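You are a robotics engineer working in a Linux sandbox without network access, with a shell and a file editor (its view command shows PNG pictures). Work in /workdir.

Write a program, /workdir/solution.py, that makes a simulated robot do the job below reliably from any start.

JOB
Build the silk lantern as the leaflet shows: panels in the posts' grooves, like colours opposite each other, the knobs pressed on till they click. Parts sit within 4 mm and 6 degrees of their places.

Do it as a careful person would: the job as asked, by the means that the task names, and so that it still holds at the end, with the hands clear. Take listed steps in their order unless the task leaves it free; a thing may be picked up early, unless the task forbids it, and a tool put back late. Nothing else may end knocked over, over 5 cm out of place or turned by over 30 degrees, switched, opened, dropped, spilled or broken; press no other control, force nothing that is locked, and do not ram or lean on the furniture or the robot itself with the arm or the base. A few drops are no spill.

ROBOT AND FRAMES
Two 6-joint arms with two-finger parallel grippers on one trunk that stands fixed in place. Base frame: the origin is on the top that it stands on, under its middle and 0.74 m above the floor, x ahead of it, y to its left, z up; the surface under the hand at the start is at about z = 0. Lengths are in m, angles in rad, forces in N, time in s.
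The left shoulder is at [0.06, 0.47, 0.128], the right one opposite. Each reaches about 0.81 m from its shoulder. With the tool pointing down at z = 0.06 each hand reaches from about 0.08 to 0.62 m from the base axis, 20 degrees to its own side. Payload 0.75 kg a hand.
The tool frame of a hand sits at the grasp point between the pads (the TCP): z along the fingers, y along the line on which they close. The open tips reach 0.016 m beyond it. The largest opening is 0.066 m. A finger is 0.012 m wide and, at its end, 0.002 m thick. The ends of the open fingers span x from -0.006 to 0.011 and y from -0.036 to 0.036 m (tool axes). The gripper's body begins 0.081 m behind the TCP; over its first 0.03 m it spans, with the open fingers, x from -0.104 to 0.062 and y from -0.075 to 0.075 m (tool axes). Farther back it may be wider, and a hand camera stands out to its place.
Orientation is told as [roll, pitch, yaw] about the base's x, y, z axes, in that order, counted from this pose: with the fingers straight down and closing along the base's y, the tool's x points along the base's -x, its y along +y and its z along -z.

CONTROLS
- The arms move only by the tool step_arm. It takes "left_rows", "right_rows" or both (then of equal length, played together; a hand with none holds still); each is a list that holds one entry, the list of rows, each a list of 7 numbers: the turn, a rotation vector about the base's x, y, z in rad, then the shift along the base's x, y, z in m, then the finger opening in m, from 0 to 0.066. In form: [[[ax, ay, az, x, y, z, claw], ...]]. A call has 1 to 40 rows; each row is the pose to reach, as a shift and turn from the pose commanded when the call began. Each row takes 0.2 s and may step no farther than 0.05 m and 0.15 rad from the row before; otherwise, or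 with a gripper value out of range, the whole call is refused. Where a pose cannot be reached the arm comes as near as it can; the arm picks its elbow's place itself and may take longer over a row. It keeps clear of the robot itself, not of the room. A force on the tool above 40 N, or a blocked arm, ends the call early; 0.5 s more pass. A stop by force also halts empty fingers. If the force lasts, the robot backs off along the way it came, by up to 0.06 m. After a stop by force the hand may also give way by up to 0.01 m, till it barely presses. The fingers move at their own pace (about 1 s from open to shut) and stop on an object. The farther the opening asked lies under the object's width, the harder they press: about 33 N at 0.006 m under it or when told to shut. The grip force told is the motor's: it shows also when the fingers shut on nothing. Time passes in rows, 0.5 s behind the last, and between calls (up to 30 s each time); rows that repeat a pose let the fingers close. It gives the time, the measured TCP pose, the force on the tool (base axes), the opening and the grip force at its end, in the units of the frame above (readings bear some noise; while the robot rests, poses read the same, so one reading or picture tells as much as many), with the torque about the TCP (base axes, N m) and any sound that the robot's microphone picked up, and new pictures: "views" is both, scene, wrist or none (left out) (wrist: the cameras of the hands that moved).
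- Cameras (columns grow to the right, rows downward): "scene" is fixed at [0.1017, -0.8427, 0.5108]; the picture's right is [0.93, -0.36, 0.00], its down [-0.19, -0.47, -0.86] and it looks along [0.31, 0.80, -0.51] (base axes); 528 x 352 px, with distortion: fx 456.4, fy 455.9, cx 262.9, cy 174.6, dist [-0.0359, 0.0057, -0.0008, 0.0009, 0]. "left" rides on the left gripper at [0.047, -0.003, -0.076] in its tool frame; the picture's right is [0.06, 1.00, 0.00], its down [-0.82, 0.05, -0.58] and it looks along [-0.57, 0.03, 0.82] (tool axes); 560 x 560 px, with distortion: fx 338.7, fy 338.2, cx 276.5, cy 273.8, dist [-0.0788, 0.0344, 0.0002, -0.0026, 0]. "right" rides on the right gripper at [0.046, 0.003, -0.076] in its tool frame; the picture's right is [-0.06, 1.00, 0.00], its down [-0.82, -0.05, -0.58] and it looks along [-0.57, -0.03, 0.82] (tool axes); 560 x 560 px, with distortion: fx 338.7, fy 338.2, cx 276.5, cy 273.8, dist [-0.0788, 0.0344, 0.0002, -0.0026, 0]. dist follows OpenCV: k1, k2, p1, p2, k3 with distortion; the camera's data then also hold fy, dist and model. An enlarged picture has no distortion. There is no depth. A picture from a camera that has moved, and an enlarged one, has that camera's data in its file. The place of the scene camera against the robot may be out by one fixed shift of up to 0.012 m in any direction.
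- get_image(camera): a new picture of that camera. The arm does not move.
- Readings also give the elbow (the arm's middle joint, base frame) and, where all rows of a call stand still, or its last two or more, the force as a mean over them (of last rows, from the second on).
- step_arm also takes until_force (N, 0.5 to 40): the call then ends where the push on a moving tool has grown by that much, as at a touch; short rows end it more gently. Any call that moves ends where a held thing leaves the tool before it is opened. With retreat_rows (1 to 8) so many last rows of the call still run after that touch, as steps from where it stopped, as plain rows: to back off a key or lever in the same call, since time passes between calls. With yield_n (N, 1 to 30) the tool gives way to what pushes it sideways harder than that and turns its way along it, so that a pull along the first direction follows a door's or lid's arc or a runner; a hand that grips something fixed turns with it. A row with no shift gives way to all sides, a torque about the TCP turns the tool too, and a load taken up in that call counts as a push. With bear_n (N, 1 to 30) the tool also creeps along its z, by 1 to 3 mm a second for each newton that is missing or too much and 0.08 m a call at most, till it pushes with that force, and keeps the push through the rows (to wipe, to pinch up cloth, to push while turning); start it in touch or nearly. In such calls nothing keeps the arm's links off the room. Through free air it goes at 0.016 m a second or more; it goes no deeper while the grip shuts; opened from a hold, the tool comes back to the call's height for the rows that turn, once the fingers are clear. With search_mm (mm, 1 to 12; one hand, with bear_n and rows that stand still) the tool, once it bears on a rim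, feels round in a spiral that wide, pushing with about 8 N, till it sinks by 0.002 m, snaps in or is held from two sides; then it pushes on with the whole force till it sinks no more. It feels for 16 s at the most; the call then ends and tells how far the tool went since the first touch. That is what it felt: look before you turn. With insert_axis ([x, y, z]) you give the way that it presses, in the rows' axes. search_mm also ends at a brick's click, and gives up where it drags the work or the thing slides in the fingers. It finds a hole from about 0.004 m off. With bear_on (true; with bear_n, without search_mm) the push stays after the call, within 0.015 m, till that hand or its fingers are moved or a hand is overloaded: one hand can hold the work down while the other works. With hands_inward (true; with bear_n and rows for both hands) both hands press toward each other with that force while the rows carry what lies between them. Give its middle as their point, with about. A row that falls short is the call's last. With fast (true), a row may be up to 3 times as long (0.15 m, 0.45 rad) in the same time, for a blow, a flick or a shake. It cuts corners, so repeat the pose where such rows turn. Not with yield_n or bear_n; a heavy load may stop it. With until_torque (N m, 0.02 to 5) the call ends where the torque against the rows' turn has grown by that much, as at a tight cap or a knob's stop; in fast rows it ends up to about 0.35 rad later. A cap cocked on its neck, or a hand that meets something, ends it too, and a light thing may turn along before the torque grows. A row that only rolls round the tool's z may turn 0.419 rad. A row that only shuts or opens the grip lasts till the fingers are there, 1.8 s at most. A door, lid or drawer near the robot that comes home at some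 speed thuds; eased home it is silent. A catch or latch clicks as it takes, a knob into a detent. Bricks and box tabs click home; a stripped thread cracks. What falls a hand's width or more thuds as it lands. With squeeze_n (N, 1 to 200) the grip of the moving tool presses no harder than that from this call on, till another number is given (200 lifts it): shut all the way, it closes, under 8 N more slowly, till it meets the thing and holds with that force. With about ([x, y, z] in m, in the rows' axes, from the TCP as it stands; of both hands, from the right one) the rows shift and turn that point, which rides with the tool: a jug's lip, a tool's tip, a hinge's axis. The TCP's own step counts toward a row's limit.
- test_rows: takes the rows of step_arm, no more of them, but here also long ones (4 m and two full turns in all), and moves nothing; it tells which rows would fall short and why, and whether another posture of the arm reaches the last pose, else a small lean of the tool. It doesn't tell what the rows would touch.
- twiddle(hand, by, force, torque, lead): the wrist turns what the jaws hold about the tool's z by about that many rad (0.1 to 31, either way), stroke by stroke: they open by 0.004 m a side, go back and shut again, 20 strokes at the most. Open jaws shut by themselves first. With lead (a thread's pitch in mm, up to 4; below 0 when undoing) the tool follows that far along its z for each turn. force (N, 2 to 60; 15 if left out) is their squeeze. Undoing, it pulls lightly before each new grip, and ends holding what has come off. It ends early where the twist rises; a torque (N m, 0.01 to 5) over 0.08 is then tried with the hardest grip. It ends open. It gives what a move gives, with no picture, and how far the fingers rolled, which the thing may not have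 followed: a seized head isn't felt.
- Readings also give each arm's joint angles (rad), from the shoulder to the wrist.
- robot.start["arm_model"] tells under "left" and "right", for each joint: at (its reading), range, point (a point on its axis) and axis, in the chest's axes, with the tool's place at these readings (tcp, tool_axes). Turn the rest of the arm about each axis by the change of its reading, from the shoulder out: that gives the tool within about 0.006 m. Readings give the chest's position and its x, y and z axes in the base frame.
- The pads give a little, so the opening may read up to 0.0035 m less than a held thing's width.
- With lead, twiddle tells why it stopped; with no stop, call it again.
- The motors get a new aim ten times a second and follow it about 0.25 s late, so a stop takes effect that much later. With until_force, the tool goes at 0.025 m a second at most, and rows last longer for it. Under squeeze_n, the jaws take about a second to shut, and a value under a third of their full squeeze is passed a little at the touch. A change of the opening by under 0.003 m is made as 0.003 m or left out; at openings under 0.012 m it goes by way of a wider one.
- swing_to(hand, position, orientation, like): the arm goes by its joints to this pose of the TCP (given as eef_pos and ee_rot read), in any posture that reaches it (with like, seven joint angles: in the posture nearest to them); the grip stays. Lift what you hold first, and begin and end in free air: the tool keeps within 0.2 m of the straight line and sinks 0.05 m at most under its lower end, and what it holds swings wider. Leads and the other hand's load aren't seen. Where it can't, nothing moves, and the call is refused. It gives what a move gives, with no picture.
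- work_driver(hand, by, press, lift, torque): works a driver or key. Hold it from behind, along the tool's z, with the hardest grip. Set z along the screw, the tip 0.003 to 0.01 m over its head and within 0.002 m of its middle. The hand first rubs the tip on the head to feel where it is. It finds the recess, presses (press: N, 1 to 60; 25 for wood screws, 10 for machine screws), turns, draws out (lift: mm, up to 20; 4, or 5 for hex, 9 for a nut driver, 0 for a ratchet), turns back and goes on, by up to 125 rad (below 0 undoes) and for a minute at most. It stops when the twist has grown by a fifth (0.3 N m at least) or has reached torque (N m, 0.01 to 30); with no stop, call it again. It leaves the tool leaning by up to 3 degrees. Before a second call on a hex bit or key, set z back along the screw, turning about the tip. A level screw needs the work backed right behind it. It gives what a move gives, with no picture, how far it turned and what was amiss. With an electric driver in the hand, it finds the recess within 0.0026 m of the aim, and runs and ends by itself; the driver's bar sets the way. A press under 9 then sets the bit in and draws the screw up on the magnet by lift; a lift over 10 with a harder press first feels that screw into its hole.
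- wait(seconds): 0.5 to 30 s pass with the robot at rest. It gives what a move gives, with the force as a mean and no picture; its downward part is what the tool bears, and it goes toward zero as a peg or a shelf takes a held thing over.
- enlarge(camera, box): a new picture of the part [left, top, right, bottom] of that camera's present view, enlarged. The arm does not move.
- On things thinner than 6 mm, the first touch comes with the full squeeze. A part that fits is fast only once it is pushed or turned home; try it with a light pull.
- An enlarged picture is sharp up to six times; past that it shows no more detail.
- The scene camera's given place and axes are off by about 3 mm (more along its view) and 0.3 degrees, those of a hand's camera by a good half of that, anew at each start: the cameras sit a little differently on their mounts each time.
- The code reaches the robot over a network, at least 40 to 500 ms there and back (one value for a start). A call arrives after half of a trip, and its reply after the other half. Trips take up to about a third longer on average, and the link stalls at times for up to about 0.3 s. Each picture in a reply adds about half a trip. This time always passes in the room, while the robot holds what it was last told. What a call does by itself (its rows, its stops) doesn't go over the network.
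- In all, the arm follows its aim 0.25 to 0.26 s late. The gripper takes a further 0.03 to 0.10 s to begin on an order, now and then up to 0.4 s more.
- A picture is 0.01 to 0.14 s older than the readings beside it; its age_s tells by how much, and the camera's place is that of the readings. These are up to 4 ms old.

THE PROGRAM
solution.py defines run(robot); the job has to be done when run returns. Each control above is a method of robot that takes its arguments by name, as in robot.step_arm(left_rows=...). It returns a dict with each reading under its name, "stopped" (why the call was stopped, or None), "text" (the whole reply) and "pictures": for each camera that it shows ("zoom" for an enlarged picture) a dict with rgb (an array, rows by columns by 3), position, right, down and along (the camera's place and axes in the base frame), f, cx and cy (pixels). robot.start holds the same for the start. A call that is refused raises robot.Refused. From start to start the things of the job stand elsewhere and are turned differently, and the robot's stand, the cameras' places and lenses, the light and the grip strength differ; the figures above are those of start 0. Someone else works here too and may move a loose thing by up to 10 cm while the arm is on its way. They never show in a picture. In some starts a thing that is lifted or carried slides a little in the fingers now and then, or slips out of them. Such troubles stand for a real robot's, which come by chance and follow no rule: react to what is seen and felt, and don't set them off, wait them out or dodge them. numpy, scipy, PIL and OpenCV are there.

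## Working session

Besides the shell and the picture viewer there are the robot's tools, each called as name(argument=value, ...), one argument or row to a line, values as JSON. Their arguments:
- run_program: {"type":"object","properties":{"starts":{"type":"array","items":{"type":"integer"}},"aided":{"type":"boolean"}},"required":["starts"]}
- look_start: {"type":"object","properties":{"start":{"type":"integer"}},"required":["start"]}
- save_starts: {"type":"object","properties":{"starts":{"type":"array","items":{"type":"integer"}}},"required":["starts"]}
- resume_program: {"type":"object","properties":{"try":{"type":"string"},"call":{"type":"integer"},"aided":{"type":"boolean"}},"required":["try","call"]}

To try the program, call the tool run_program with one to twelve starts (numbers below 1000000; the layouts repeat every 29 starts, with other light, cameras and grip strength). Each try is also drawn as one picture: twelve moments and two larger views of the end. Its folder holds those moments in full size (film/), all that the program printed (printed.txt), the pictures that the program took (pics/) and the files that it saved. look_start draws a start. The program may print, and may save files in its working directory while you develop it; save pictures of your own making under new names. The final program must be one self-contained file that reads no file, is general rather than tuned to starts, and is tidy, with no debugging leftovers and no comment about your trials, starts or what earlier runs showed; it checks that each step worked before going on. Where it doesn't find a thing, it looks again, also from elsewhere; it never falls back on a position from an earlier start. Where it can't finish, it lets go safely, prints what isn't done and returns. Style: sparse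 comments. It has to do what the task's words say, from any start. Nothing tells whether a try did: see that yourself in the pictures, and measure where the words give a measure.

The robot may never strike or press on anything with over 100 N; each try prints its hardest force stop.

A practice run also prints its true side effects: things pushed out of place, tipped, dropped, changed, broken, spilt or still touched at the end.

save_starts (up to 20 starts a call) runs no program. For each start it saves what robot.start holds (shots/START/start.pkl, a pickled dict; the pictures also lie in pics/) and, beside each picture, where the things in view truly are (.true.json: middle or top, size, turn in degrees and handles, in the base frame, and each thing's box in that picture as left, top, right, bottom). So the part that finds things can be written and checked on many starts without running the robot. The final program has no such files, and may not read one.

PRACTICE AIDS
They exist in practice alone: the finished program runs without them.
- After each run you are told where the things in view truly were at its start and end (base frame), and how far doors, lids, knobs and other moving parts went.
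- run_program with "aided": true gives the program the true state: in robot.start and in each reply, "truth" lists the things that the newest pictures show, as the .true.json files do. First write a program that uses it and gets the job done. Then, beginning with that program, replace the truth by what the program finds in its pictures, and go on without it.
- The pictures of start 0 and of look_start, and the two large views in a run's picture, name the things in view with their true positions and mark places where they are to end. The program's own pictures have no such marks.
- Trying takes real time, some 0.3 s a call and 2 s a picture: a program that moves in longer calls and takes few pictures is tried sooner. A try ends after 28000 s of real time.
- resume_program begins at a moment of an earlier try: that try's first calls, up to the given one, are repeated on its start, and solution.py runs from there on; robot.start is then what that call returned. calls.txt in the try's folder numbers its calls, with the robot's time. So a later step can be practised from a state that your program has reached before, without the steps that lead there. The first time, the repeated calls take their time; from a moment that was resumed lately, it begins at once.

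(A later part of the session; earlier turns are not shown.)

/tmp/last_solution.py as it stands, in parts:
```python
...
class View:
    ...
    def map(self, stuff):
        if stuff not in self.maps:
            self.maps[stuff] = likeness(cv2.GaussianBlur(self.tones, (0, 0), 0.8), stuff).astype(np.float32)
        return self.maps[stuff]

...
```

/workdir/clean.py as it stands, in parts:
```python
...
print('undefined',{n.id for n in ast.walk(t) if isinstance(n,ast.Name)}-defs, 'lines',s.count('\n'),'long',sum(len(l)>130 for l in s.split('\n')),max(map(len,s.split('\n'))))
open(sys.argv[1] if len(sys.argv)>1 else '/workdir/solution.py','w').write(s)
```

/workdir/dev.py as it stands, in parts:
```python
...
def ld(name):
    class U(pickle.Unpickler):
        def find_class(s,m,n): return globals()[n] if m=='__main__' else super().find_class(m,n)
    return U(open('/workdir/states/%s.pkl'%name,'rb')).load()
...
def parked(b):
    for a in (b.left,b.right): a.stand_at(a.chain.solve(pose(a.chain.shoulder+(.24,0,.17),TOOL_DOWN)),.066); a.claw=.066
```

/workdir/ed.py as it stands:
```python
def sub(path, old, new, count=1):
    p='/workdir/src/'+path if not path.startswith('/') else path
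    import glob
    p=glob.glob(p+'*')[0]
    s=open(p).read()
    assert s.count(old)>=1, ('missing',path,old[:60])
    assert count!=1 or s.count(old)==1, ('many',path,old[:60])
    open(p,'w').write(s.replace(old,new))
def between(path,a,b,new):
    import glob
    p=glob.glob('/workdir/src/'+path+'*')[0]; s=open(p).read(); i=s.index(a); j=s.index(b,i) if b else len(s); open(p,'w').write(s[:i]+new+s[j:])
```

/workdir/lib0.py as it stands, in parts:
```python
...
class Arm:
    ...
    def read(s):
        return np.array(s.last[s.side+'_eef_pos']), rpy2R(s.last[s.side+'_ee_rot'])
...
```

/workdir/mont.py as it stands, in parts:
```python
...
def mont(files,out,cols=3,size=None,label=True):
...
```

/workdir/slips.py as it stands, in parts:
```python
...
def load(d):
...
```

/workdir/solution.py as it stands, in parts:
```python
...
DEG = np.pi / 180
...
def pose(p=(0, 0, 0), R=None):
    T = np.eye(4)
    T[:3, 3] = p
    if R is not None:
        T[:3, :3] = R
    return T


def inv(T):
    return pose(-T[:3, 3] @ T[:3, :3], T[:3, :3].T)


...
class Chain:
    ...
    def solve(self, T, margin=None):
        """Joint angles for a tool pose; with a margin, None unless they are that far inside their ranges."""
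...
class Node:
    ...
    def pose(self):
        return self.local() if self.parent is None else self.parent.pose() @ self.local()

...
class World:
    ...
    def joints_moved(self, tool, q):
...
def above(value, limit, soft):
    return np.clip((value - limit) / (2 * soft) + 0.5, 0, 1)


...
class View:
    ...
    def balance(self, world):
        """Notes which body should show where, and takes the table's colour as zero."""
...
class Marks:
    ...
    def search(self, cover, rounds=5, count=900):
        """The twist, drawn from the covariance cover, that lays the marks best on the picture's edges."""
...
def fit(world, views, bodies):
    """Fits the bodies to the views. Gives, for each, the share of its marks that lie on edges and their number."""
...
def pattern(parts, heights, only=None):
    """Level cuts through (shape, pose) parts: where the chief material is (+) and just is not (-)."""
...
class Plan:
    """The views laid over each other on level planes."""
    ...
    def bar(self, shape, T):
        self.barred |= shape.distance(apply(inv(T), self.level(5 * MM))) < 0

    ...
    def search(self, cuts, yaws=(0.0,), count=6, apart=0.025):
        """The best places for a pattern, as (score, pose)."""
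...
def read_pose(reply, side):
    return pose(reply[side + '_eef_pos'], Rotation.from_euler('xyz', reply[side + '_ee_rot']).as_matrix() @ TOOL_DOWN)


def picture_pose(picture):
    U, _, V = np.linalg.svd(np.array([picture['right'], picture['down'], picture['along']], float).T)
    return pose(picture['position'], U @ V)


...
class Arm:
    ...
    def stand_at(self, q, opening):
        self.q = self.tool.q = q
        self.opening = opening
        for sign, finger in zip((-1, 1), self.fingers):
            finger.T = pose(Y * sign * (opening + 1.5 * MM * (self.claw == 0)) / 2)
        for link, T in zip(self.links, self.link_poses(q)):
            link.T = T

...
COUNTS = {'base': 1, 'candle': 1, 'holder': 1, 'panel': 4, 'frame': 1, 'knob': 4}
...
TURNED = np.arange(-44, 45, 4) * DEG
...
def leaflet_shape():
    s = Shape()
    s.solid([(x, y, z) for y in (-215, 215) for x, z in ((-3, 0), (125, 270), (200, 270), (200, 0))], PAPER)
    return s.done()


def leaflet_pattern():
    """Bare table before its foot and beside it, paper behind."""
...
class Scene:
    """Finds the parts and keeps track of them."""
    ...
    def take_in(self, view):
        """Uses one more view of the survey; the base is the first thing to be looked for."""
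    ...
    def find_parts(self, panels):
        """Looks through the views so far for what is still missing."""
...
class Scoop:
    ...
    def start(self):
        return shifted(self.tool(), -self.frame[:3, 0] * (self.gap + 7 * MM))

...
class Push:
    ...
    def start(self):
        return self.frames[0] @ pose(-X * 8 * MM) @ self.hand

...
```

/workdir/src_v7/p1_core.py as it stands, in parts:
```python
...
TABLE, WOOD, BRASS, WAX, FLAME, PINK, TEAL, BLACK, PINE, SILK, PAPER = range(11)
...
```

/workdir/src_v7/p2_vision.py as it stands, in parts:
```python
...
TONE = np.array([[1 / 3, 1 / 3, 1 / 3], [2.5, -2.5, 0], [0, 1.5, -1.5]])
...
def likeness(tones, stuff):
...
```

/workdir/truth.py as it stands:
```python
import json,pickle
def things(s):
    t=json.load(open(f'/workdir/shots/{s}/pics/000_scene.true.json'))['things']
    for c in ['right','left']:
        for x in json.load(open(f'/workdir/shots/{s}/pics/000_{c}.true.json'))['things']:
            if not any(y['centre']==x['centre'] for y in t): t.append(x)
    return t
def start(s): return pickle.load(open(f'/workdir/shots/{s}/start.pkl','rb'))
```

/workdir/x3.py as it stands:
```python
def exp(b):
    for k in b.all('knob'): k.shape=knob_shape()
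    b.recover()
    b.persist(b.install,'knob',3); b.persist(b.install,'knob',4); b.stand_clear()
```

```bash
cd /workdir && rm -f v/a.png && python - <<'EOF'
import cv2,numpy as np
from mont import mont
ims=[cv2.imread('runs/061_start176/pics/%s.png'%n)[...,::-1].copy() for n in ('007_right','010_right','013_right','044_right','032_left','078_right')]
mont(ims,'v/a.png',3,400)
EOF
sed -n 150,256p src/p2_vision.py; cat runs/061_start176/pics/010_right.json; head -12 runs/061_start176/calls.txt
```

```text
# Lightness, redness and yellowness of log colours, against the table top.
TONE = np.array([[1 / 3, 1 / 3, 1 / 3], [2.5, -2.5, 0], [0, 1.5, -1.5]])
LOOKS = np.array([[0, 0, 0], [-0.65, 0.2, -0.1], [-0.5, 0.3, 1.0], [0.15, -0.2, -0.17], [-0.2, 0.5, 0.7],
                  [-0.35, 0.76, -0.48], [-0.55, -1.25, -0.28], [-1.2, -0.28, -0.3], [0, 0, 0], [-0.4, 0, -0.4], [0, 0, 0]])


def above(value, limit, soft):
    return np.clip((value - limit) / (2 * soft) + 0.5, 0, 1)


def likeness(tones, stuff):
    light, red, yellow = np.moveaxis(tones, -1, 0)
    rosy = red - yellow
    if stuff in (TABLE, PINE):
        return above(0.13, np.abs(rosy), 0.04) * above(yellow, -0.1, 0.04) * above(0.3, yellow, 0.1)
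    if stuff == WOOD:
        return above(rosy, 0.12, 0.05) * above(0.75, rosy, 0.1) * above(-0.03, light, 0.05)
    if stuff in (BRASS, FLAME):
        return above(yellow, 0.35, 0.15) * above(0.1, rosy, 0.1) * above(red, -0.5, 0.1)
    if stuff in (WAX, PAPER):
        return above(-0.09, yellow, 0.04) * above(light, -0.3, 0.15) * above(0.16, np.abs(rosy), 0.05)
    if stuff == SILK:
        return np.maximum(likeness(tones, PINK), likeness(tones, TEAL))
    if stuff == PINK:
        return above(rosy, 0.75, 0.15) * above(-0.1, yellow, 0.1)
    if stuff == TEAL:
        return above(-0.6, red, 0.15) * above(0.1, yellow, 0.1)
    return above(-0.5, light, 0.15) * above(0.14, rosy, 0.05) * above(-0.12, yellow, 0.05)


class View:
    def __init__(self, picture, camera):
        self.camera, self.rgb = camera, np.ascontiguousarray(picture['rgb'])
        self.f = np.array([picture['f'], picture.get('fy', picture['f'])], float)
        self.c = np.array([picture['cx'], picture['cy']], float)
        self.k = np.array(picture.get('dist', np.zeros(5)), float)
        self.size = np.array(self.rgb.shape[1::-1])
        self.grid = np.stack(np.meshgrid(*(np.arange(2, n, 4) for n in self.size)), -1)
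        self.slopes, self.maps = {}, {}
        self.q = camera.parent.q
        self.tones = np.log(self.rgb + np.float32(10)) @ TONE.T.astype(np.float32)

    def pose(self):
        return self.camera.parent.pose_at(self.q) @ self.camera.T

    def hide(self, hidden):
        """Leaves out of searches the pixels where these bodies show."""
        numbers = [number for number, body in enumerate(self.bodies) if body in hidden]
        self.open = cv2.resize(np.float32(~np.isin(self.who, numbers)), tuple(self.size))

    def balance(self, world):
        """Notes which body should show where, and takes the table's colour as zero."""
        rays, self.bodies, T = self.rays(self.grid.reshape(-1, 2)), world.bodies(), self.pose()
        depth, who, _ = cast(self.bodies, T, rays, -1.5 * MM)
        self.who = who.reshape(self.grid.shape[:2])
        self.hide([b for b in self.bodies if b.shape.stuff[0] == BLACK or b.within(self.camera.parent)])
        x, y, _ = apply(T, rays * depth[:, None]).T
        tones = self.tones[2::4, 2::4].reshape(-1, 3)[(who < 0) & (x > 0.1) & (x < 0.52) & (np.abs(y + 0.17) < 0.38)]
        known = self.camera.table
        if len(known) >= 3:
            tones = tones[norm(tones[:, 1:] - np.median(known, 0)[1:]) < 0.15]
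        if len(tones) > 400:
            middle = np.median(tones, 0)
            middle = np.median(tones[np.argsort(norm(tones - middle))[:len(tones) * 2 // 3]], 0)
            known.append(middle)
        self.tones = self.tones - np.float32(known[-1] if known else np.median(self.tones, (0, 1)))
        return self

    def shows(self, stuff, pixels):
        """How much these pixels look like a material."""
        if stuff not in self.maps:
            self.maps[stuff] = np.uint8(255 * likeness(cv2.GaussianBlur(self.tones, (0, 0), 0.8), stuff))
        return pick_up(self.maps[stuff], pixels) / np.float32(255)

    def distort(self, xy):
        x, y, k = xy[..., 0], xy[..., 1], self.k
        r2 = x * x + y * y
        g = 1 + k[0] * r2 + k[1] * r2 * r2
        return np.stack([x * g + 2 * k[2] * x * y + k[3] * (r2 + 2 * x * x),
                         y * g + k[2] * (r2 + 2 * y * y) + 2 * k[3] * x * y], -1)

    def pixels(self, points):
        """From points in the camera's axes."""
        return self.distort(np.clip(points[..., :2] / np.maximum(points[..., 2:], 1e-3), -3, 3)) * self.f + self.c

    def rays(self, pixels):
        xy = seen = (np.asarray(pixels, float) - self.c) / self.f
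        for _ in range(5):
            xy = xy + seen - self.distort(xy)
        return np.concatenate([xy, np.ones_like(xy[..., :1])], -1)

    def inside(self, pixels, margin=4):
        return ((pixels >= margin) & (pixels <= self.size - 1 - margin)).all(-1)

    def slope(self, blur):
        if blur not in self.slopes:
            tones = cv2.GaussianBlur(self.tones, (0, 0), blur)
            self.slopes[blur] = [cv2.Sobel(tones, cv2.CV_32F, *d, scale=blur * 2.5 / 8) for d in ((1, 0), (0, 1))]
        return self.slopes[blur]


def pick_up(image, pixels):
    pixels = pixels.astype(np.float32)
    return cv2.remap(image, pixels[..., 0], pixels[..., 1], cv2.INTER_LINEAR, borderMode=cv2.BORDER_REPLICATE)


{"position": [0.2198, -0.2227, 0.4251], "right": [0.4537, 0.8912, 0.0029], "down": [0.885, -0.451, 0.1163], "along": [0.105, -0.0502, -0.9932], "f": 338.7, "cx": 276.5, "cy": 273.8, "fy": 338.2, "dist": [-0.0788, 0.0344, 0.0002, -0.0026, 0], "model": "radial", "age_s": 0.041}1 1.0 s swing_to
2 2.1 s swing_to
3 3.2 s step_arm
4 8.7 s step_arm
5 11.9 s step_arm
6 12.2 s get_image
7 15.5 s step_arm
8 15.9 s get_image
9 20.5 s step_arm
10 20.9 s get_image
11 24.7 s step_arm
12 25.1 s get_image
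```

View /workdir/v/a.png

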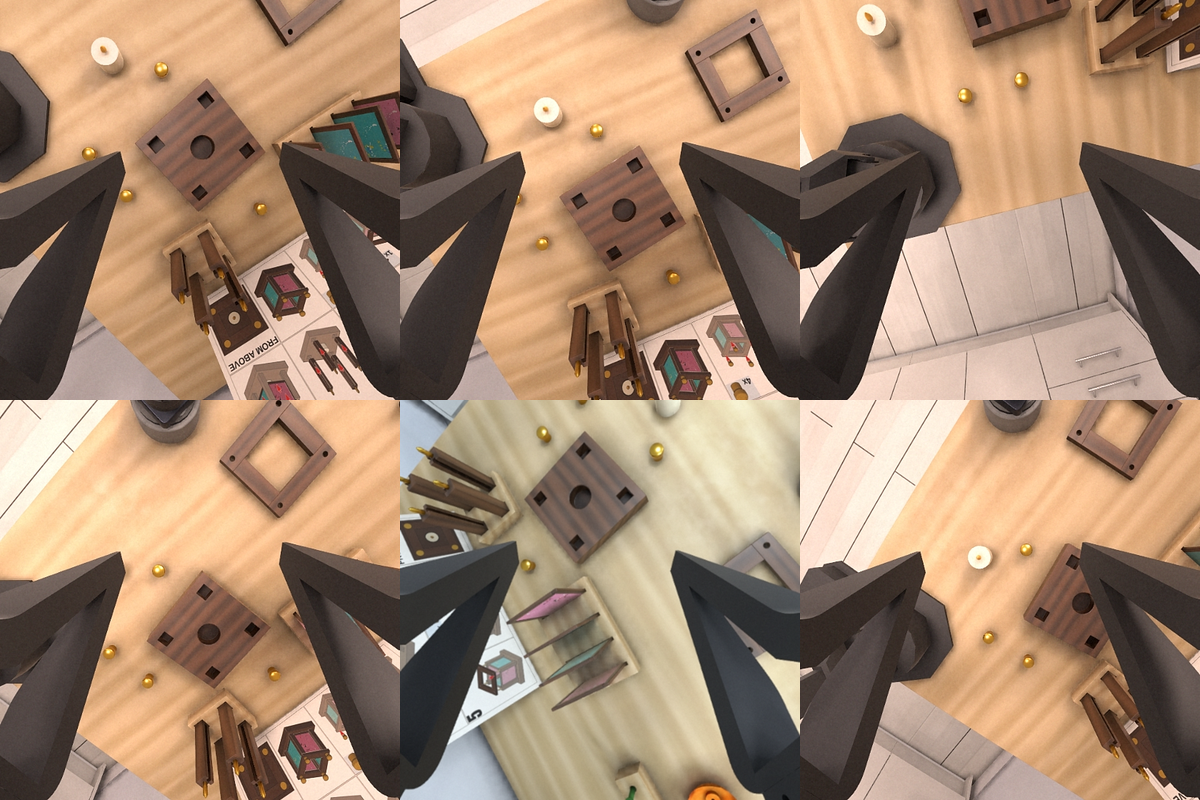

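```bash
cd /workdir && cat > w1.py <<'EOF'
exec(open('dev.py').read())
im=cv2.imread('runs/061_start176/pics/007_right.png')[...,::-1]
t=np.log(im+np.float32(10))@TONE.T.astype(np.float32)
tab=np.median(t[20:180,200:330].reshape(-1,3),0); print('table',tab,np.median(im[20:180,200:330].reshape(-1,3),0))
for y,x in ((62,140),(70,158),(80,140),(60,150),(92,150),(95,160),(88,166),(98,155)):
    v=t[y-1:y+2,x-1:x+2].mean((0,1))-tab; print(im[y,x],v.round(2),round(v[1]-v[2],2),likeness(v,WAX).round(2))
EOF
python w1.py; ls shots | wc -l; ls runs | wc -l; du -sh runs; cat rr.py; cat devlog.py
```

```text
table [5.214189   0.59722996 0.38017273] [227. 175. 132.]
[255 237 212] [ 0.28 -0.42 -0.2 ] -0.21 0.0
[255 239 218] [ 0.29 -0.44 -0.25] -0.2 0.12
[254 230 203] [ 0.26 -0.37 -0.21] -0.16 0.48
[255 237 214] [ 0.28 -0.42 -0.24] -0.18 0.29
[177 138 105] [-0.19 -0.05 -0.03] -0.02 0.0
[162 126  92] [-0.31  0.    0.05] -0.04 0.0
[183 143 110] [-0.17 -0.02 -0.02] 0.0 0.0
[166 129  94] [-0.3   0.01  0.03] -0.02 0.0
29
169
24G	runs
import glob,pickle,os,cv2
def last(n=1): return sorted(glob.glob('/workdir/runs/*'))[-n]
def load(d):
    f=open(d+'/log.pkl','rb'); L=[]
    while True:
        try: L.append(pickle.load(f))
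        except Exception: break
    return L[0] if isinstance(L[0],list) else L
def dec(p): return dict(p,rgb=cv2.imdecode(p['rgb'],1)) if p['rgb'].ndim<3 else p
def pics(log): return [(i,k,p,r) for i,(n,kw,r) in enumerate(log) for k,p in r.get('pictures',{}).items()]


import pickle as _pk, traceback as _tb, time as _time, resource as _rs
_st={}
def _f(x):
    if isinstance(x,(float,np.floating)): return '%.2f'%x
    if isinstance(x,(list,tuple,np.ndarray)): return '['+' '.join(_f(y) for y in x)+']'
    return str(x)
def say(*a):
    r=_st.get('r'); print('%d t%.0f '%(r.n,r.clock)+' '.join(_f(x) for x in a),file=r.txt,flush=True) if r else print(*map(_f,a))
class Log:
    def __init__(s,robot):
        s.r=robot; s.start=robot.start; s.Refused=robot.Refused; s.clock=0; s.n=-1
        s.txt=open('say.txt','w'); s.out=open('log.pkl','wb'); s.add(('start',{},robot.start))
    def add(s,x): s.n+=1; _pk.dump(x,s.out); s.out.flush()
    def __getattr__(s,n):
        f=getattr(s.r,n)
        def g(**kw):
            try: r=f(**kw)
            except s.Refused as e: say('REFUSED',n,str(e)[:200]); s.add((n,kw,{'refused':str(e)})); raise
            s.clock=r.get('clock',s.clock); k=dict(r); k['pictures']={c:dict(p,rgb=cv2.imencode('.png',np.ascontiguousarray(p['rgb']))[1]) for c,p in r.get('pictures',{}).items()}
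            s.add((n,kw,k))
            if r.get('stopped') or r.get('heard') or 'out of reach' in r.get('text',''): say('!!',n,r.get('stopped'),r.get('heard'),'OUT OF REACH' if 'out of reach' in r['text'] else '')
            return r
        return g
_run=run
def run(robot):
    r=_st['r']=Log(robot); t0=_time.process_time()
    try: _run(r)
    except Exception: say(_tb.format_exc()); print(_tb.format_exc()[-600:])
    say('cpu',_time.process_time()-t0,_rs.getrusage(0).ru_maxrss//1024)
```

```bash
cd /workdir && cat > su.py <<'EOF'
# su.py part/of [gain]: replays the first survey round of logged runs from their pictures; prints detection scores
exec(open('dev.py').read())
import json,os,copy
k,n=map(int,sys.argv[1].split('/')); 
S0=pickle.load(open(sorted(glob.glob('shots/*/start.pkl'))[0],'rb'))
def pic(f):
    p=json.load(open(f[:-4]+'.json')); p['rgb']=cv2.imread(f)[...,::-1].copy(); return p
class R: pass
def survey(d,tint=None):
    r=R(); r.start=S0; b=Scene(r)
    fs=[f for f in sorted(glob.glob(d+'/pics/*.png')) if not os.path.basename(f).startswith('000')][:12]
    cnt={'left':0,'right':0}
    for i,f in enumerate(fs):
        side=f[:-4].split('_')[-1]
        if side not in cnt or (side=='right' and cnt['left']): break
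        arm=getattr(b,side); p=pic(f)
        if tint: p['rgb']=tint(p['rgb'],side)
        if side=='left' and not cnt['left']: b.find_parts(False)
        parked(b)
        q=arm.chain.solve(picture_pose(p)@inv(mount[side]))
        b.world.joints_moved(arm.tool,q); arm.stand_at(q,.066)
        v=View(p,arm.camera).balance(b.world)
        if cnt[side]<2: fit(b.world,[v],arm.fingers)
        cnt[side]+=1; b.take_in(v)
    return b
mount={s:inv(read_pose(S0,s))@picture_pose(S0['pictures'][s]) for s in ('left','right')}
def scores(b):
    plan=Plan(b.views); sc,T=plan.search(leaflet_pattern(),np.arange(-24,25,3)*DEG,1)[0]; out='lf %.2f'%sc; plan.bar(leaflet_shape(),T)
    for name,heights,yaws in (('frame',[0.009],TURNED),('candle',[0.025,0.046,0.056],[0]),('knob',[0.018],[0]),('holder',[0.09,0.135,0.156],TURNED)):
        f=plan.search(pattern([(b.shapes[name],pose())],heights),yaws,6,0.02)
        out+=' %s %.2f/%.2f'%(name[:2],f[COUNTS[name]-1][0],f[COUNTS[name]][0])
    return out
if __name__=='__main__':
    ds={}
    for d in sorted(glob.glob('runs/*_start*')):
        if int(d[5:8])>=45 and len(glob.glob(d+'/pics/*.png'))>30 and not open(d+'/solution.py').read().count('def exp('): ds[d.split('start')[1]]=d
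    for d in sorted(ds.values())[::-1][k::n]:
        try:
            b=survey(d); print(d[5:],np.median(b.right.camera.table,0).round(2),scores(b),flush=True)
        except Exception as e: print(d,'ERR',repr(e),flush=True)
EOF
export OMP_NUM_THREADS=1; (timeout 560 python su.py 0/2 > /tmp/su0.txt 2>&1 & timeout 560 python su.py 1/2 > /tmp/su1.txt 2>&1; wait); cat /tmp/su0.txt /tmp/su1.txt | sort -k10 | cut -c5- | awk '{$1=$1};1' | head -100
```

```text
start176 [5.19 0.61 0.41] lf 0.80 fr 0.89/0.38 ca 0.38/0.35 kn 0.78/0.16 ho 0.55/0.29
start108 [5.12 0.26 0.29] lf 0.87 fr 0.87/0.36 ca 0.47/0.32 kn 0.80/0.21 ho 0.63/0.32
start137 [5.22 0.2 0.29] lf 0.85 fr 0.89/0.37 ca 0.48/0.33 kn 0.79/0.19 ho 0.62/0.31
start101 [5.15 0.48 0.37] lf 0.82 fr 0.91/0.40 ca 0.51/0.30 kn 0.80/0.29 ho 0.59/0.32
start173 [5.22 0.33 0.34] lf 0.88 fr 0.91/0.38 ca 0.54/0.31 kn 0.77/0.41 ho 0.60/0.32
start118 [5.23 0.1 0.25] lf 0.78 fr 0.89/0.38 ca 0.54/0.31 kn 0.78/0.16 ho 0.56/0.29
start126 [5.07 0.38 0.34] lf 0.93 fr 0.89/0.38 ca 0.54/0.31 kn 0.81/0.27 ho 0.64/0.35
start155 [5.08 0.19 0.28] lf 0.91 fr 0.85/0.37 ca 0.54/0.32 kn 0.80/0.29 ho 0.62/0.35
start117 [5.11 0.25 0.29] lf 0.85 fr 0.90/0.38 ca 0.56/0.29 kn 0.76/0.16 ho 0.62/0.32
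start180 [5.08 0.29 0.31] lf 0.85 fr 0.90/0.37 ca 0.56/0.32 kn 0.83/0.15 ho 0.58/0.29
start121 [5.22 0.24 0.28] lf 0.92 fr 0.87/0.36 ca 0.57/0.31 kn 0.79/0.24 ho 0.56/0.29
start122 [5.12 0.27 0.32] lf 0.83 fr 0.90/0.38 ca 0.57/0.36 kn 0.85/0.21 ho 0.58/0.31
start148 [5.17 0.42 0.36] lf 0.70 fr 0.85/0.35 ca 0.58/0.31 kn 0.85/0.14 ho 0.59/0.30
start151 [5.22 0.4 0.32] lf 0.83 fr 0.89/0.37 ca 0.59/0.32 kn 0.82/0.30 ho 0.58/0.32
start120 [5.22 0.26 0.28] lf 0.81 fr 0.91/0.40 ca 0.60/0.28 kn 0.75/0.15 ho 0.59/0.31
start175 [5.08 0.3 0.37] lf 0.83 fr 0.90/0.38 ca 0.61/0.28 kn 0.78/0.17 ho 0.64/0.32
start107 [5.21 0.33 0.33] lf 0.88 fr 0.88/0.37 ca 0.61/0.28 kn 0.81/0.30 ho 0.60/0.31
start119 [5.18 0.21 0.29] lf 0.76 fr 0.89/0.37 ca 0.61/0.32 kn 0.82/0.30 ho 0.59/0.31
start146 [5.15 0.34 0.31] lf 0.85 fr 0.90/0.38 ca 0.62/0.28 kn 0.76/0.19 ho 0.62/0.31
start165 [5.12 0.25 0.29] lf 0.90 fr 0.88/0.37 ca 0.62/0.29 kn 0.83/0.25 ho 0.59/0.29
start179 [5.19 0.33 0.34] lf 0.90 fr 0.90/0.38 ca 0.62/0.31 kn 0.81/0.26 ho 0.59/0.30
start147 [5.12 0.25 0.25] lf 0.78 fr 0.88/0.39 ca 0.62/0.33 kn 0.78/0.16 ho 0.56/0.30
start104 [5.25 0.3 0.33] lf 0.84 fr 0.89/0.37 ca 0.63/0.28 kn 0.76/0.23 ho 0.58/0.29
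start136 [4.99 0.35 0.34] lf 0.90 fr 0.86/0.38 ca 0.63/0.30 kn 0.77/0.25 ho 0.59/0.31
start153 [5.09 0.29 0.31] lf 0.86 fr 0.87/0.35 ca 0.63/0.32 kn 0.84/0.24 ho 0.59/0.32
start178 [5.19 0.24 0.28] lf 0.82 fr 0.90/0.41 ca 0.63/0.34 kn 0.75/0.20 ho 0.53/0.27
start164 [5.24 0.4 0.37] lf 0.71 fr 0.90/0.37 ca 0.64/0.28 kn 0.83/0.22 ho 0.56/0.29
start149 [5.05 0.3 0.31] lf 0.84 fr 0.92/0.39 ca 0.64/0.29 kn 0.74/0.15 ho 0.59/0.30
start129 [5.21 0.03 0.24] lf 0.83 fr 0.88/0.37 ca 0.64/0.30 kn 0.49/0.19 ho 0.55/0.29
start134 [5.22 0.33 0.33] lf 0.91 fr 0.89/0.39 ca 0.64/0.31 kn 0.76/0.24 ho 0.61/0.32
start169 [5.09 0.33 0.36] lf 0.85 fr 0.88/0.38 ca 0.64/0.31 kn 0.78/0.15 ho 0.61/0.30
start171 [5.18 0.3 0.31] lf 0.86 fr 0.88/0.38 ca 0.64/0.37 kn 0.73/0.17 ho 0.58/0.31
start172 [5.15 0.21 0.27] lf 0.72 fr 0.88/0.39 ca 0.65/0.28 kn 0.73/0.32 ho 0.60/0.30
start174 [5.18 0.32 0.32] lf 0.82 fr 0.89/0.38 ca 0.65/0.29 kn 0.65/0.25 ho 0.60/0.31
start159 [5.15 0.36 0.32] lf 0.79 fr 0.91/0.39 ca 0.65/0.29 kn 0.82/0.26 ho 0.56/0.30
start145 [5.13 0.35 0.37] lf 0.83 fr 0.90/0.39 ca 0.65/0.30 kn 0.65/0.20 ho 0.60/0.31
start162 [5.13 0.36 0.34] lf 0.87 fr 0.88/0.39 ca 0.65/0.32 kn 0.81/0.43 ho 0.59/0.31
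start109 [5.25 0.32 0.32] lf 0.85 fr 0.91/0.40 ca 0.65/0.34 kn 0.78/0.18 ho 0.58/0.32
start116 [5.07 0.46 0.39] lf 0.79 fr 0.91/0.40 ca 0.65/0.35 kn 0.67/0.18 ho 0.59/0.30
start100 [5.13 0.27 0.28] lf 0.85 fr 0.89/0.37 ca 0.66/0.29 kn 0.50/0.22 ho 0.54/0.28
start142 [5.05 0.27 0.32] lf 0.86 fr 0.89/0.39 ca 0.66/0.29 kn 0.72/0.16 ho 0.59/0.32
start128 [5.29 0.24 0.32] lf 0.82 fr 0.88/0.38 ca 0.66/0.30 kn 0.72/0.20 ho 0.60/0.30
start156 [5.09 0.36 0.36] lf 0.75 fr 0.92/0.39 ca 0.66/0.31 kn 0.66/0.25 ho 0.56/0.30
start160 [5.1 0.28 0.33] lf 0.85 fr 0.91/0.37 ca 0.66/0.32 kn 0.72/0.24 ho 0.59/0.31
start161 [5.25 0.27 0.28] lf 0.90 fr 0.90/0.40 ca 0.66/0.32 kn 0.84/0.17 ho 0.60/0.29
start154 [5.23 0.28 0.32] lf 0.86 fr 0.88/0.38 ca 0.66/0.33 kn 0.79/0.18 ho 0.60/0.30
start103 [5.22 0.21 0.29] lf 0.89 fr 0.89/0.39 ca 0.66/0.33 kn 0.84/0.17 ho 0.60/0.30
start158 [5.09 0.31 0.33] lf 0.83 fr 0.90/0.38 ca 0.66/0.34 kn 0.78/0.21 ho 0.59/0.30
start168 [5.21 0.26 0.29] lf 0.82 fr 0.86/0.37 ca 0.66/0.34 kn 0.78/0.21 ho 0.60/0.33
start167 [5.18 0.29 0.29] lf 0.88 fr 0.89/0.38 ca 0.66/0.35 kn 0.81/0.20 ho 0.59/0.31
start123 [5.16 0.22 0.27] lf 0.80 fr 0.89/0.39 ca 0.67/0.29 kn 0.79/0.16 ho 0.63/0.32
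start130 [5.15 0.31 0.33] lf 0.82 fr 0.89/0.39 ca 0.67/0.29 kn 0.80/0.22 ho 0.58/0.30
start141 [5.16 0.23 0.25] lf 0.84 fr 0.90/0.38 ca 0.67/0.31 kn 0.55/0.19 ho 0.62/0.32
start143 [5.08 0.41 0.33] lf 0.79 fr 0.86/0.37 ca 0.67/0.32 kn 0.71/0.20 ho 0.60/0.31
start135 [5.14 0.17 0.26] lf 0.75 fr 0.88/0.36 ca 0.67/0.39 kn 0.87/0.18 ho 0.56/0.32
start181 [5.09 0.33 0.35] lf 0.81 fr 0.89/0.38 ca 0.68/0.29 kn 0.77/0.13 ho 0.62/0.32
start139 [5.28 0.32 0.33] lf 0.82 fr 0.90/0.39 ca 0.68/0.30 kn 0.70/0.18 ho 0.58/0.30
start163 [5.07 0.47 0.38] lf 0.91 fr 0.89/0.38 ca 0.68/0.30 kn 0.79/0.24 ho 0.60/0.32
start133 [5.19 0.31 0.34] lf 0.86 fr 0.86/0.36 ca 0.68/0.31 kn 0.82/0.18 ho 0.60/0.32
start132 [5.21 0.25 0.29] lf 0.91 fr 0.90/0.39 ca 0.68/0.31 kn 0.83/0.25 ho 0.59/0.29
start152 [5.16 0.4 0.35] lf 0.80 fr 0.85/0.38 ca 0.68/0.33 kn 0.77/0.15 ho 0.62/0.33
start131 [5.22 0.2 0.25] lf 0.84 fr 0.89/0.38 ca 0.68/0.34 kn 0.70/0.28 ho 0.60/0.31
start166 [5.33 0.14 0.3 ] lf 0.85 fr 0.89/0.36 ca 0.42/0.41 kn 0.78/0.14 ho 0.63/0.32
start144 [5.18 0.31 0.3 ] lf 0.89 fr 0.89/0.37 ca 0.54/0.31 kn 0.77/0.42 ho 0.59/0.31
start150 [5.14 0.28 0.3 ] lf 0.92 fr 0.86/0.39 ca 0.59/0.32 kn 0.81/0.26 ho 0.58/0.30
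start157 [5.17 0.29 0.3 ] lf 0.86 fr 0.89/0.39 ca 0.61/0.32 kn 0.73/0.16 ho 0.58/0.29
start125 [5.19 0.26 0.3 ] lf 0.82 fr 0.87/0.37 ca 0.62/0.28 kn 0.78/0.20 ho 0.57/0.29
start177 [5.21 0.29 0.3 ] lf 0.74 fr 0.90/0.38 ca 0.62/0.31 kn 0.84/0.24 ho 0.61/0.32
start140 [5.16 0.04 0.2 ] lf 0.89 fr 0.87/0.38 ca 0.63/0.29 kn 0.76/0.14 ho 0.60/0.30
start127 [5.14 0.3 0.3 ] lf 0.74 fr 0.90/0.38 ca 0.64/0.31 kn 0.74/0.22 ho 0.57/0.30
start106 [5.21 0.35 0.3 ] lf 0.76 fr 0.89/0.36 ca 0.65/0.29 kn 0.83/0.18 ho 0.55/0.31
start124 [5.17 0.28 0.3 ] lf 0.84 fr 0.88/0.37 ca 0.65/0.30 kn 0.83/0.25 ho 0.58/0.32
start170 [5.02 0.32 0.2 ] lf 0.85 fr 0.91/0.38 ca 0.66/0.31 kn 0.53/0.17 ho 0.60/0.31
start138 [5.12 0.24 0.3 ] lf 0.86 fr 0.90/0.40 ca 0.69/0.30 kn 0.82/0.20 ho 0.60/0.30
```

```bash
cd /workdir && cat > e.py <<'EOF'
from ed import *
sub('p2', """        return above(-0.09, yellow, 0.04) * above(light, -0.3, 0.15) * above(0.16, np.abs(rosy), 0.05)
""", """        glare = np.clip(light, 0, 0.3)  # overexposure bends the hue
        return above(-0.09, yellow, 0.04) * above(light, -0.3, 0.15) * above(0.16 + glare, np.abs(rosy), 0.05)
""")
EOF
python e.py
cat > su2.py <<'EOF'
import sys
k,n=map(int,sys.argv[1].split('/'))
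exec(open('su.py').read().split("if __name__")[0])
def T(g): return lambda im,side: np.uint8(np.clip(im*np.array(g),0,255))
jobs=[(s,None) for s in (176,166,108,137,101,173,118,126,155,129,135,171,162)]
jobs+=[(s,g) for s in (176,166,137,129,138) for g in ((1.15,1.15,1.15),(.7,.7,.7),(1.1,1,.88),(.9,1,1.12),(.95,1.08,.95))]
for s,g in jobs[k::n]:
    d=[d for d in sorted(glob.glob('runs/*_start%d'%s)) if 'def exp(' not in open(d+'/solution.py').read()][-1]
    try:
        b=survey(d,g and T(g)); print(s,g,np.median(b.right.camera.table,0).round(2),scores(b),flush=True)
    except Exception as e: print(s,g,'ERR',repr(e),flush=True)
EOF
export OMP_NUM_THREADS=1; (timeout 560 python su2.py 0/2 > /tmp/su0.txt 2>&1 & timeout 560 python su2.py 1/2 > /tmp/su1.txt 2>&1; wait); cat /tmp/su0.txt /tmp/su1.txt | sort | awk '{$1=$1};1'
```

```text
101 None [5.15 0.48 0.37] lf 0.82 fr 0.91/0.39 ca 0.64/0.29 kn 0.80/0.29 ho 0.59/0.31
108 None [5.12 0.26 0.29] lf 0.87 fr 0.86/0.37 ca 0.47/0.32 kn 0.80/0.21 ho 0.64/0.32
118 None [5.23 0.1 0.25] lf 0.77 fr 0.89/0.39 ca 0.59/0.31 kn 0.78/0.16 ho 0.57/0.29
126 None [5.07 0.38 0.34] lf 0.92 fr 0.89/0.39 ca 0.56/0.32 kn 0.80/0.28 ho 0.64/0.35
129 (0.7, 0.7, 0.7) [4.87 0.02 0.23] lf 0.83 fr 0.87/0.37 ca 0.63/0.30 kn 0.49/0.19 ho 0.55/0.29
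129 (0.9, 1, 1.12) [ 5.21 -0.23 0.08] lf 0.83 fr 0.88/0.37 ca 0.65/0.30 kn 0.49/0.19 ho 0.55/0.29
129 (0.95, 1.08, 0.95) [ 5.2 -0.28 0.42] lf 0.83 fr 0.89/0.39 ca 0.65/0.30 kn 0.49/0.18 ho 0.55/0.29
129 (1.1, 1, 0.88) [5.2 0.24 0.42] lf 0.84 fr 0.87/0.36 ca 0.64/0.30 kn 0.49/0.19 ho 0.54/0.28
129 (1.15, 1.15, 1.15) [5.34 0.02 0.24] lf 0.83 fr 0.88/0.37 ca 0.65/0.30 kn 0.48/0.19 ho 0.55/0.29
129 None [5.21 0.03 0.24] lf 0.83 fr 0.88/0.37 ca 0.65/0.30 kn 0.49/0.19 ho 0.55/0.29
135 None [5.14 0.17 0.26] lf 0.75 fr 0.88/0.36 ca 0.67/0.39 kn 0.87/0.18 ho 0.57/0.32
137 (0.7, 0.7, 0.7) [4.88 0.2 0.28] lf 0.86 fr 0.88/0.37 ca 0.48/0.33 kn 0.78/0.24 ho 0.61/0.31
137 (0.9, 1, 1.12) [ 5.22 -0.05 0.13] lf 0.86 fr 0.89/0.37 ca 0.49/0.33 kn 0.79/0.24 ho 0.62/0.32
137 (0.95, 1.08, 0.95) [ 5.21 -0.1 0.47] lf 0.85 fr 0.90/0.37 ca 0.49/0.34 kn 0.78/0.23 ho 0.63/0.32
137 (1.1, 1, 0.88) [5.21 0.42 0.47] lf 0.86 fr 0.88/0.37 ca 0.48/0.33 kn 0.78/0.18 ho 0.61/0.31
137 (1.15, 1.15, 1.15) [5.35 0.2 0.29] lf 0.86 fr 0.90/0.36 ca 0.50/0.33 kn 0.77/0.24 ho 0.63/0.32
137 None [5.22 0.2 0.29] lf 0.85 fr 0.89/0.37 ca 0.48/0.33 kn 0.79/0.18 ho 0.62/0.31
138 (0.7, 0.7, 0.7) [4.78 0.24 0.29] lf 0.86 fr 0.89/0.39 ca 0.68/0.30 kn 0.83/0.20 ho 0.59/0.30
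138 (0.9, 1, 1.12) [ 5.12 -0.01 0.15] lf 0.86 fr 0.89/0.38 ca 0.68/0.31 kn 0.83/0.21 ho 0.59/0.31
138 (0.95, 1.08, 0.95) [ 5.11 -0.06 0.48] lf 0.86 fr 0.91/0.41 ca 0.68/0.30 kn 0.81/0.20 ho 0.60/0.31
138 (1.1, 1, 0.88) [5.11 0.46 0.48] lf 0.87 fr 0.89/0.38 ca 0.68/0.31 kn 0.83/0.20 ho 0.59/0.30
138 (1.15, 1.15, 1.15) [5.25 0.24 0.3 ] lf 0.84 fr 0.90/0.39 ca 0.64/0.28 kn 0.81/0.18 ho 0.56/0.29
155 None [5.08 0.19 0.28] lf 0.91 fr 0.85/0.37 ca 0.54/0.32 kn 0.80/0.28 ho 0.62/0.35
162 None [5.13 0.36 0.34] lf 0.87 fr 0.88/0.38 ca 0.66/0.32 kn 0.81/0.42 ho 0.59/0.30
166 (0.7, 0.7, 0.7) [4.99 0.13 0.3 ] lf 0.85 fr 0.88/0.37 ca 0.42/0.41 kn 0.78/0.18 ho 0.63/0.32
166 (0.9, 1, 1.12) [ 5.33 -0.12 0.15] lf 0.85 fr 0.88/0.37 ca 0.42/0.41 kn 0.78/0.18 ho 0.63/0.32
166 (0.95, 1.08, 0.95) [ 5.32 -0.17 0.49] lf 0.82 fr 0.89/0.38 ca 0.41/0.41 kn 0.77/0.17 ho 0.63/0.32
166 (1.1, 1, 0.88) [5.31 0.36 0.49] lf 0.85 fr 0.88/0.37 ca 0.42/0.41 kn 0.78/0.19 ho 0.62/0.31
166 (1.15, 1.15, 1.15) [5.44 0.13 0.31] lf 0.84 fr 0.89/0.39 ca 0.41/0.41 kn 0.75/0.17 ho 0.61/0.31
166 None [5.33 0.14 0.3 ] lf 0.85 fr 0.88/0.37 ca 0.42/0.41 kn 0.78/0.18 ho 0.63/0.32
171 None [5.18 0.3 0.31] lf 0.87 fr 0.88/0.38 ca 0.62/0.38 kn 0.73/0.17 ho 0.58/0.31
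173 None [5.22 0.33 0.34] lf 0.89 fr 0.90/0.40 ca 0.54/0.32 kn 0.77/0.41 ho 0.60/0.31
176 (0.7, 0.7, 0.7) [4.85 0.6 0.4 ] lf 0.80 fr 0.88/0.38 ca 0.62/0.34 kn 0.78/0.15 ho 0.55/0.29
176 (0.9, 1, 1.12) [5.19 0.36 0.26] lf 0.80 fr 0.88/0.39 ca 0.63/0.35 kn 0.78/0.16 ho 0.57/0.29
176 (0.95, 1.08, 0.95) [5.18 0.31 0.59] lf 0.79 fr 0.90/0.40 ca 0.64/0.34 kn 0.77/0.15 ho 0.55/0.28
176 (1.1, 1, 0.88) [5.16 0.84 0.6 ] lf 0.77 fr 0.88/0.39 ca 0.43/0.33 kn 0.74/0.16 ho 0.51/0.27
176 (1.15, 1.15, 1.15) [5.28 0.61 0.42] lf 0.80 fr 0.90/0.40 ca 0.62/0.34 kn 0.74/0.16 ho 0.55/0.29
176 None [5.19 0.61 0.41] lf 0.79 fr 0.89/0.39 ca 0.63/0.34 kn 0.78/0.16 ho 0.55/0.29
```

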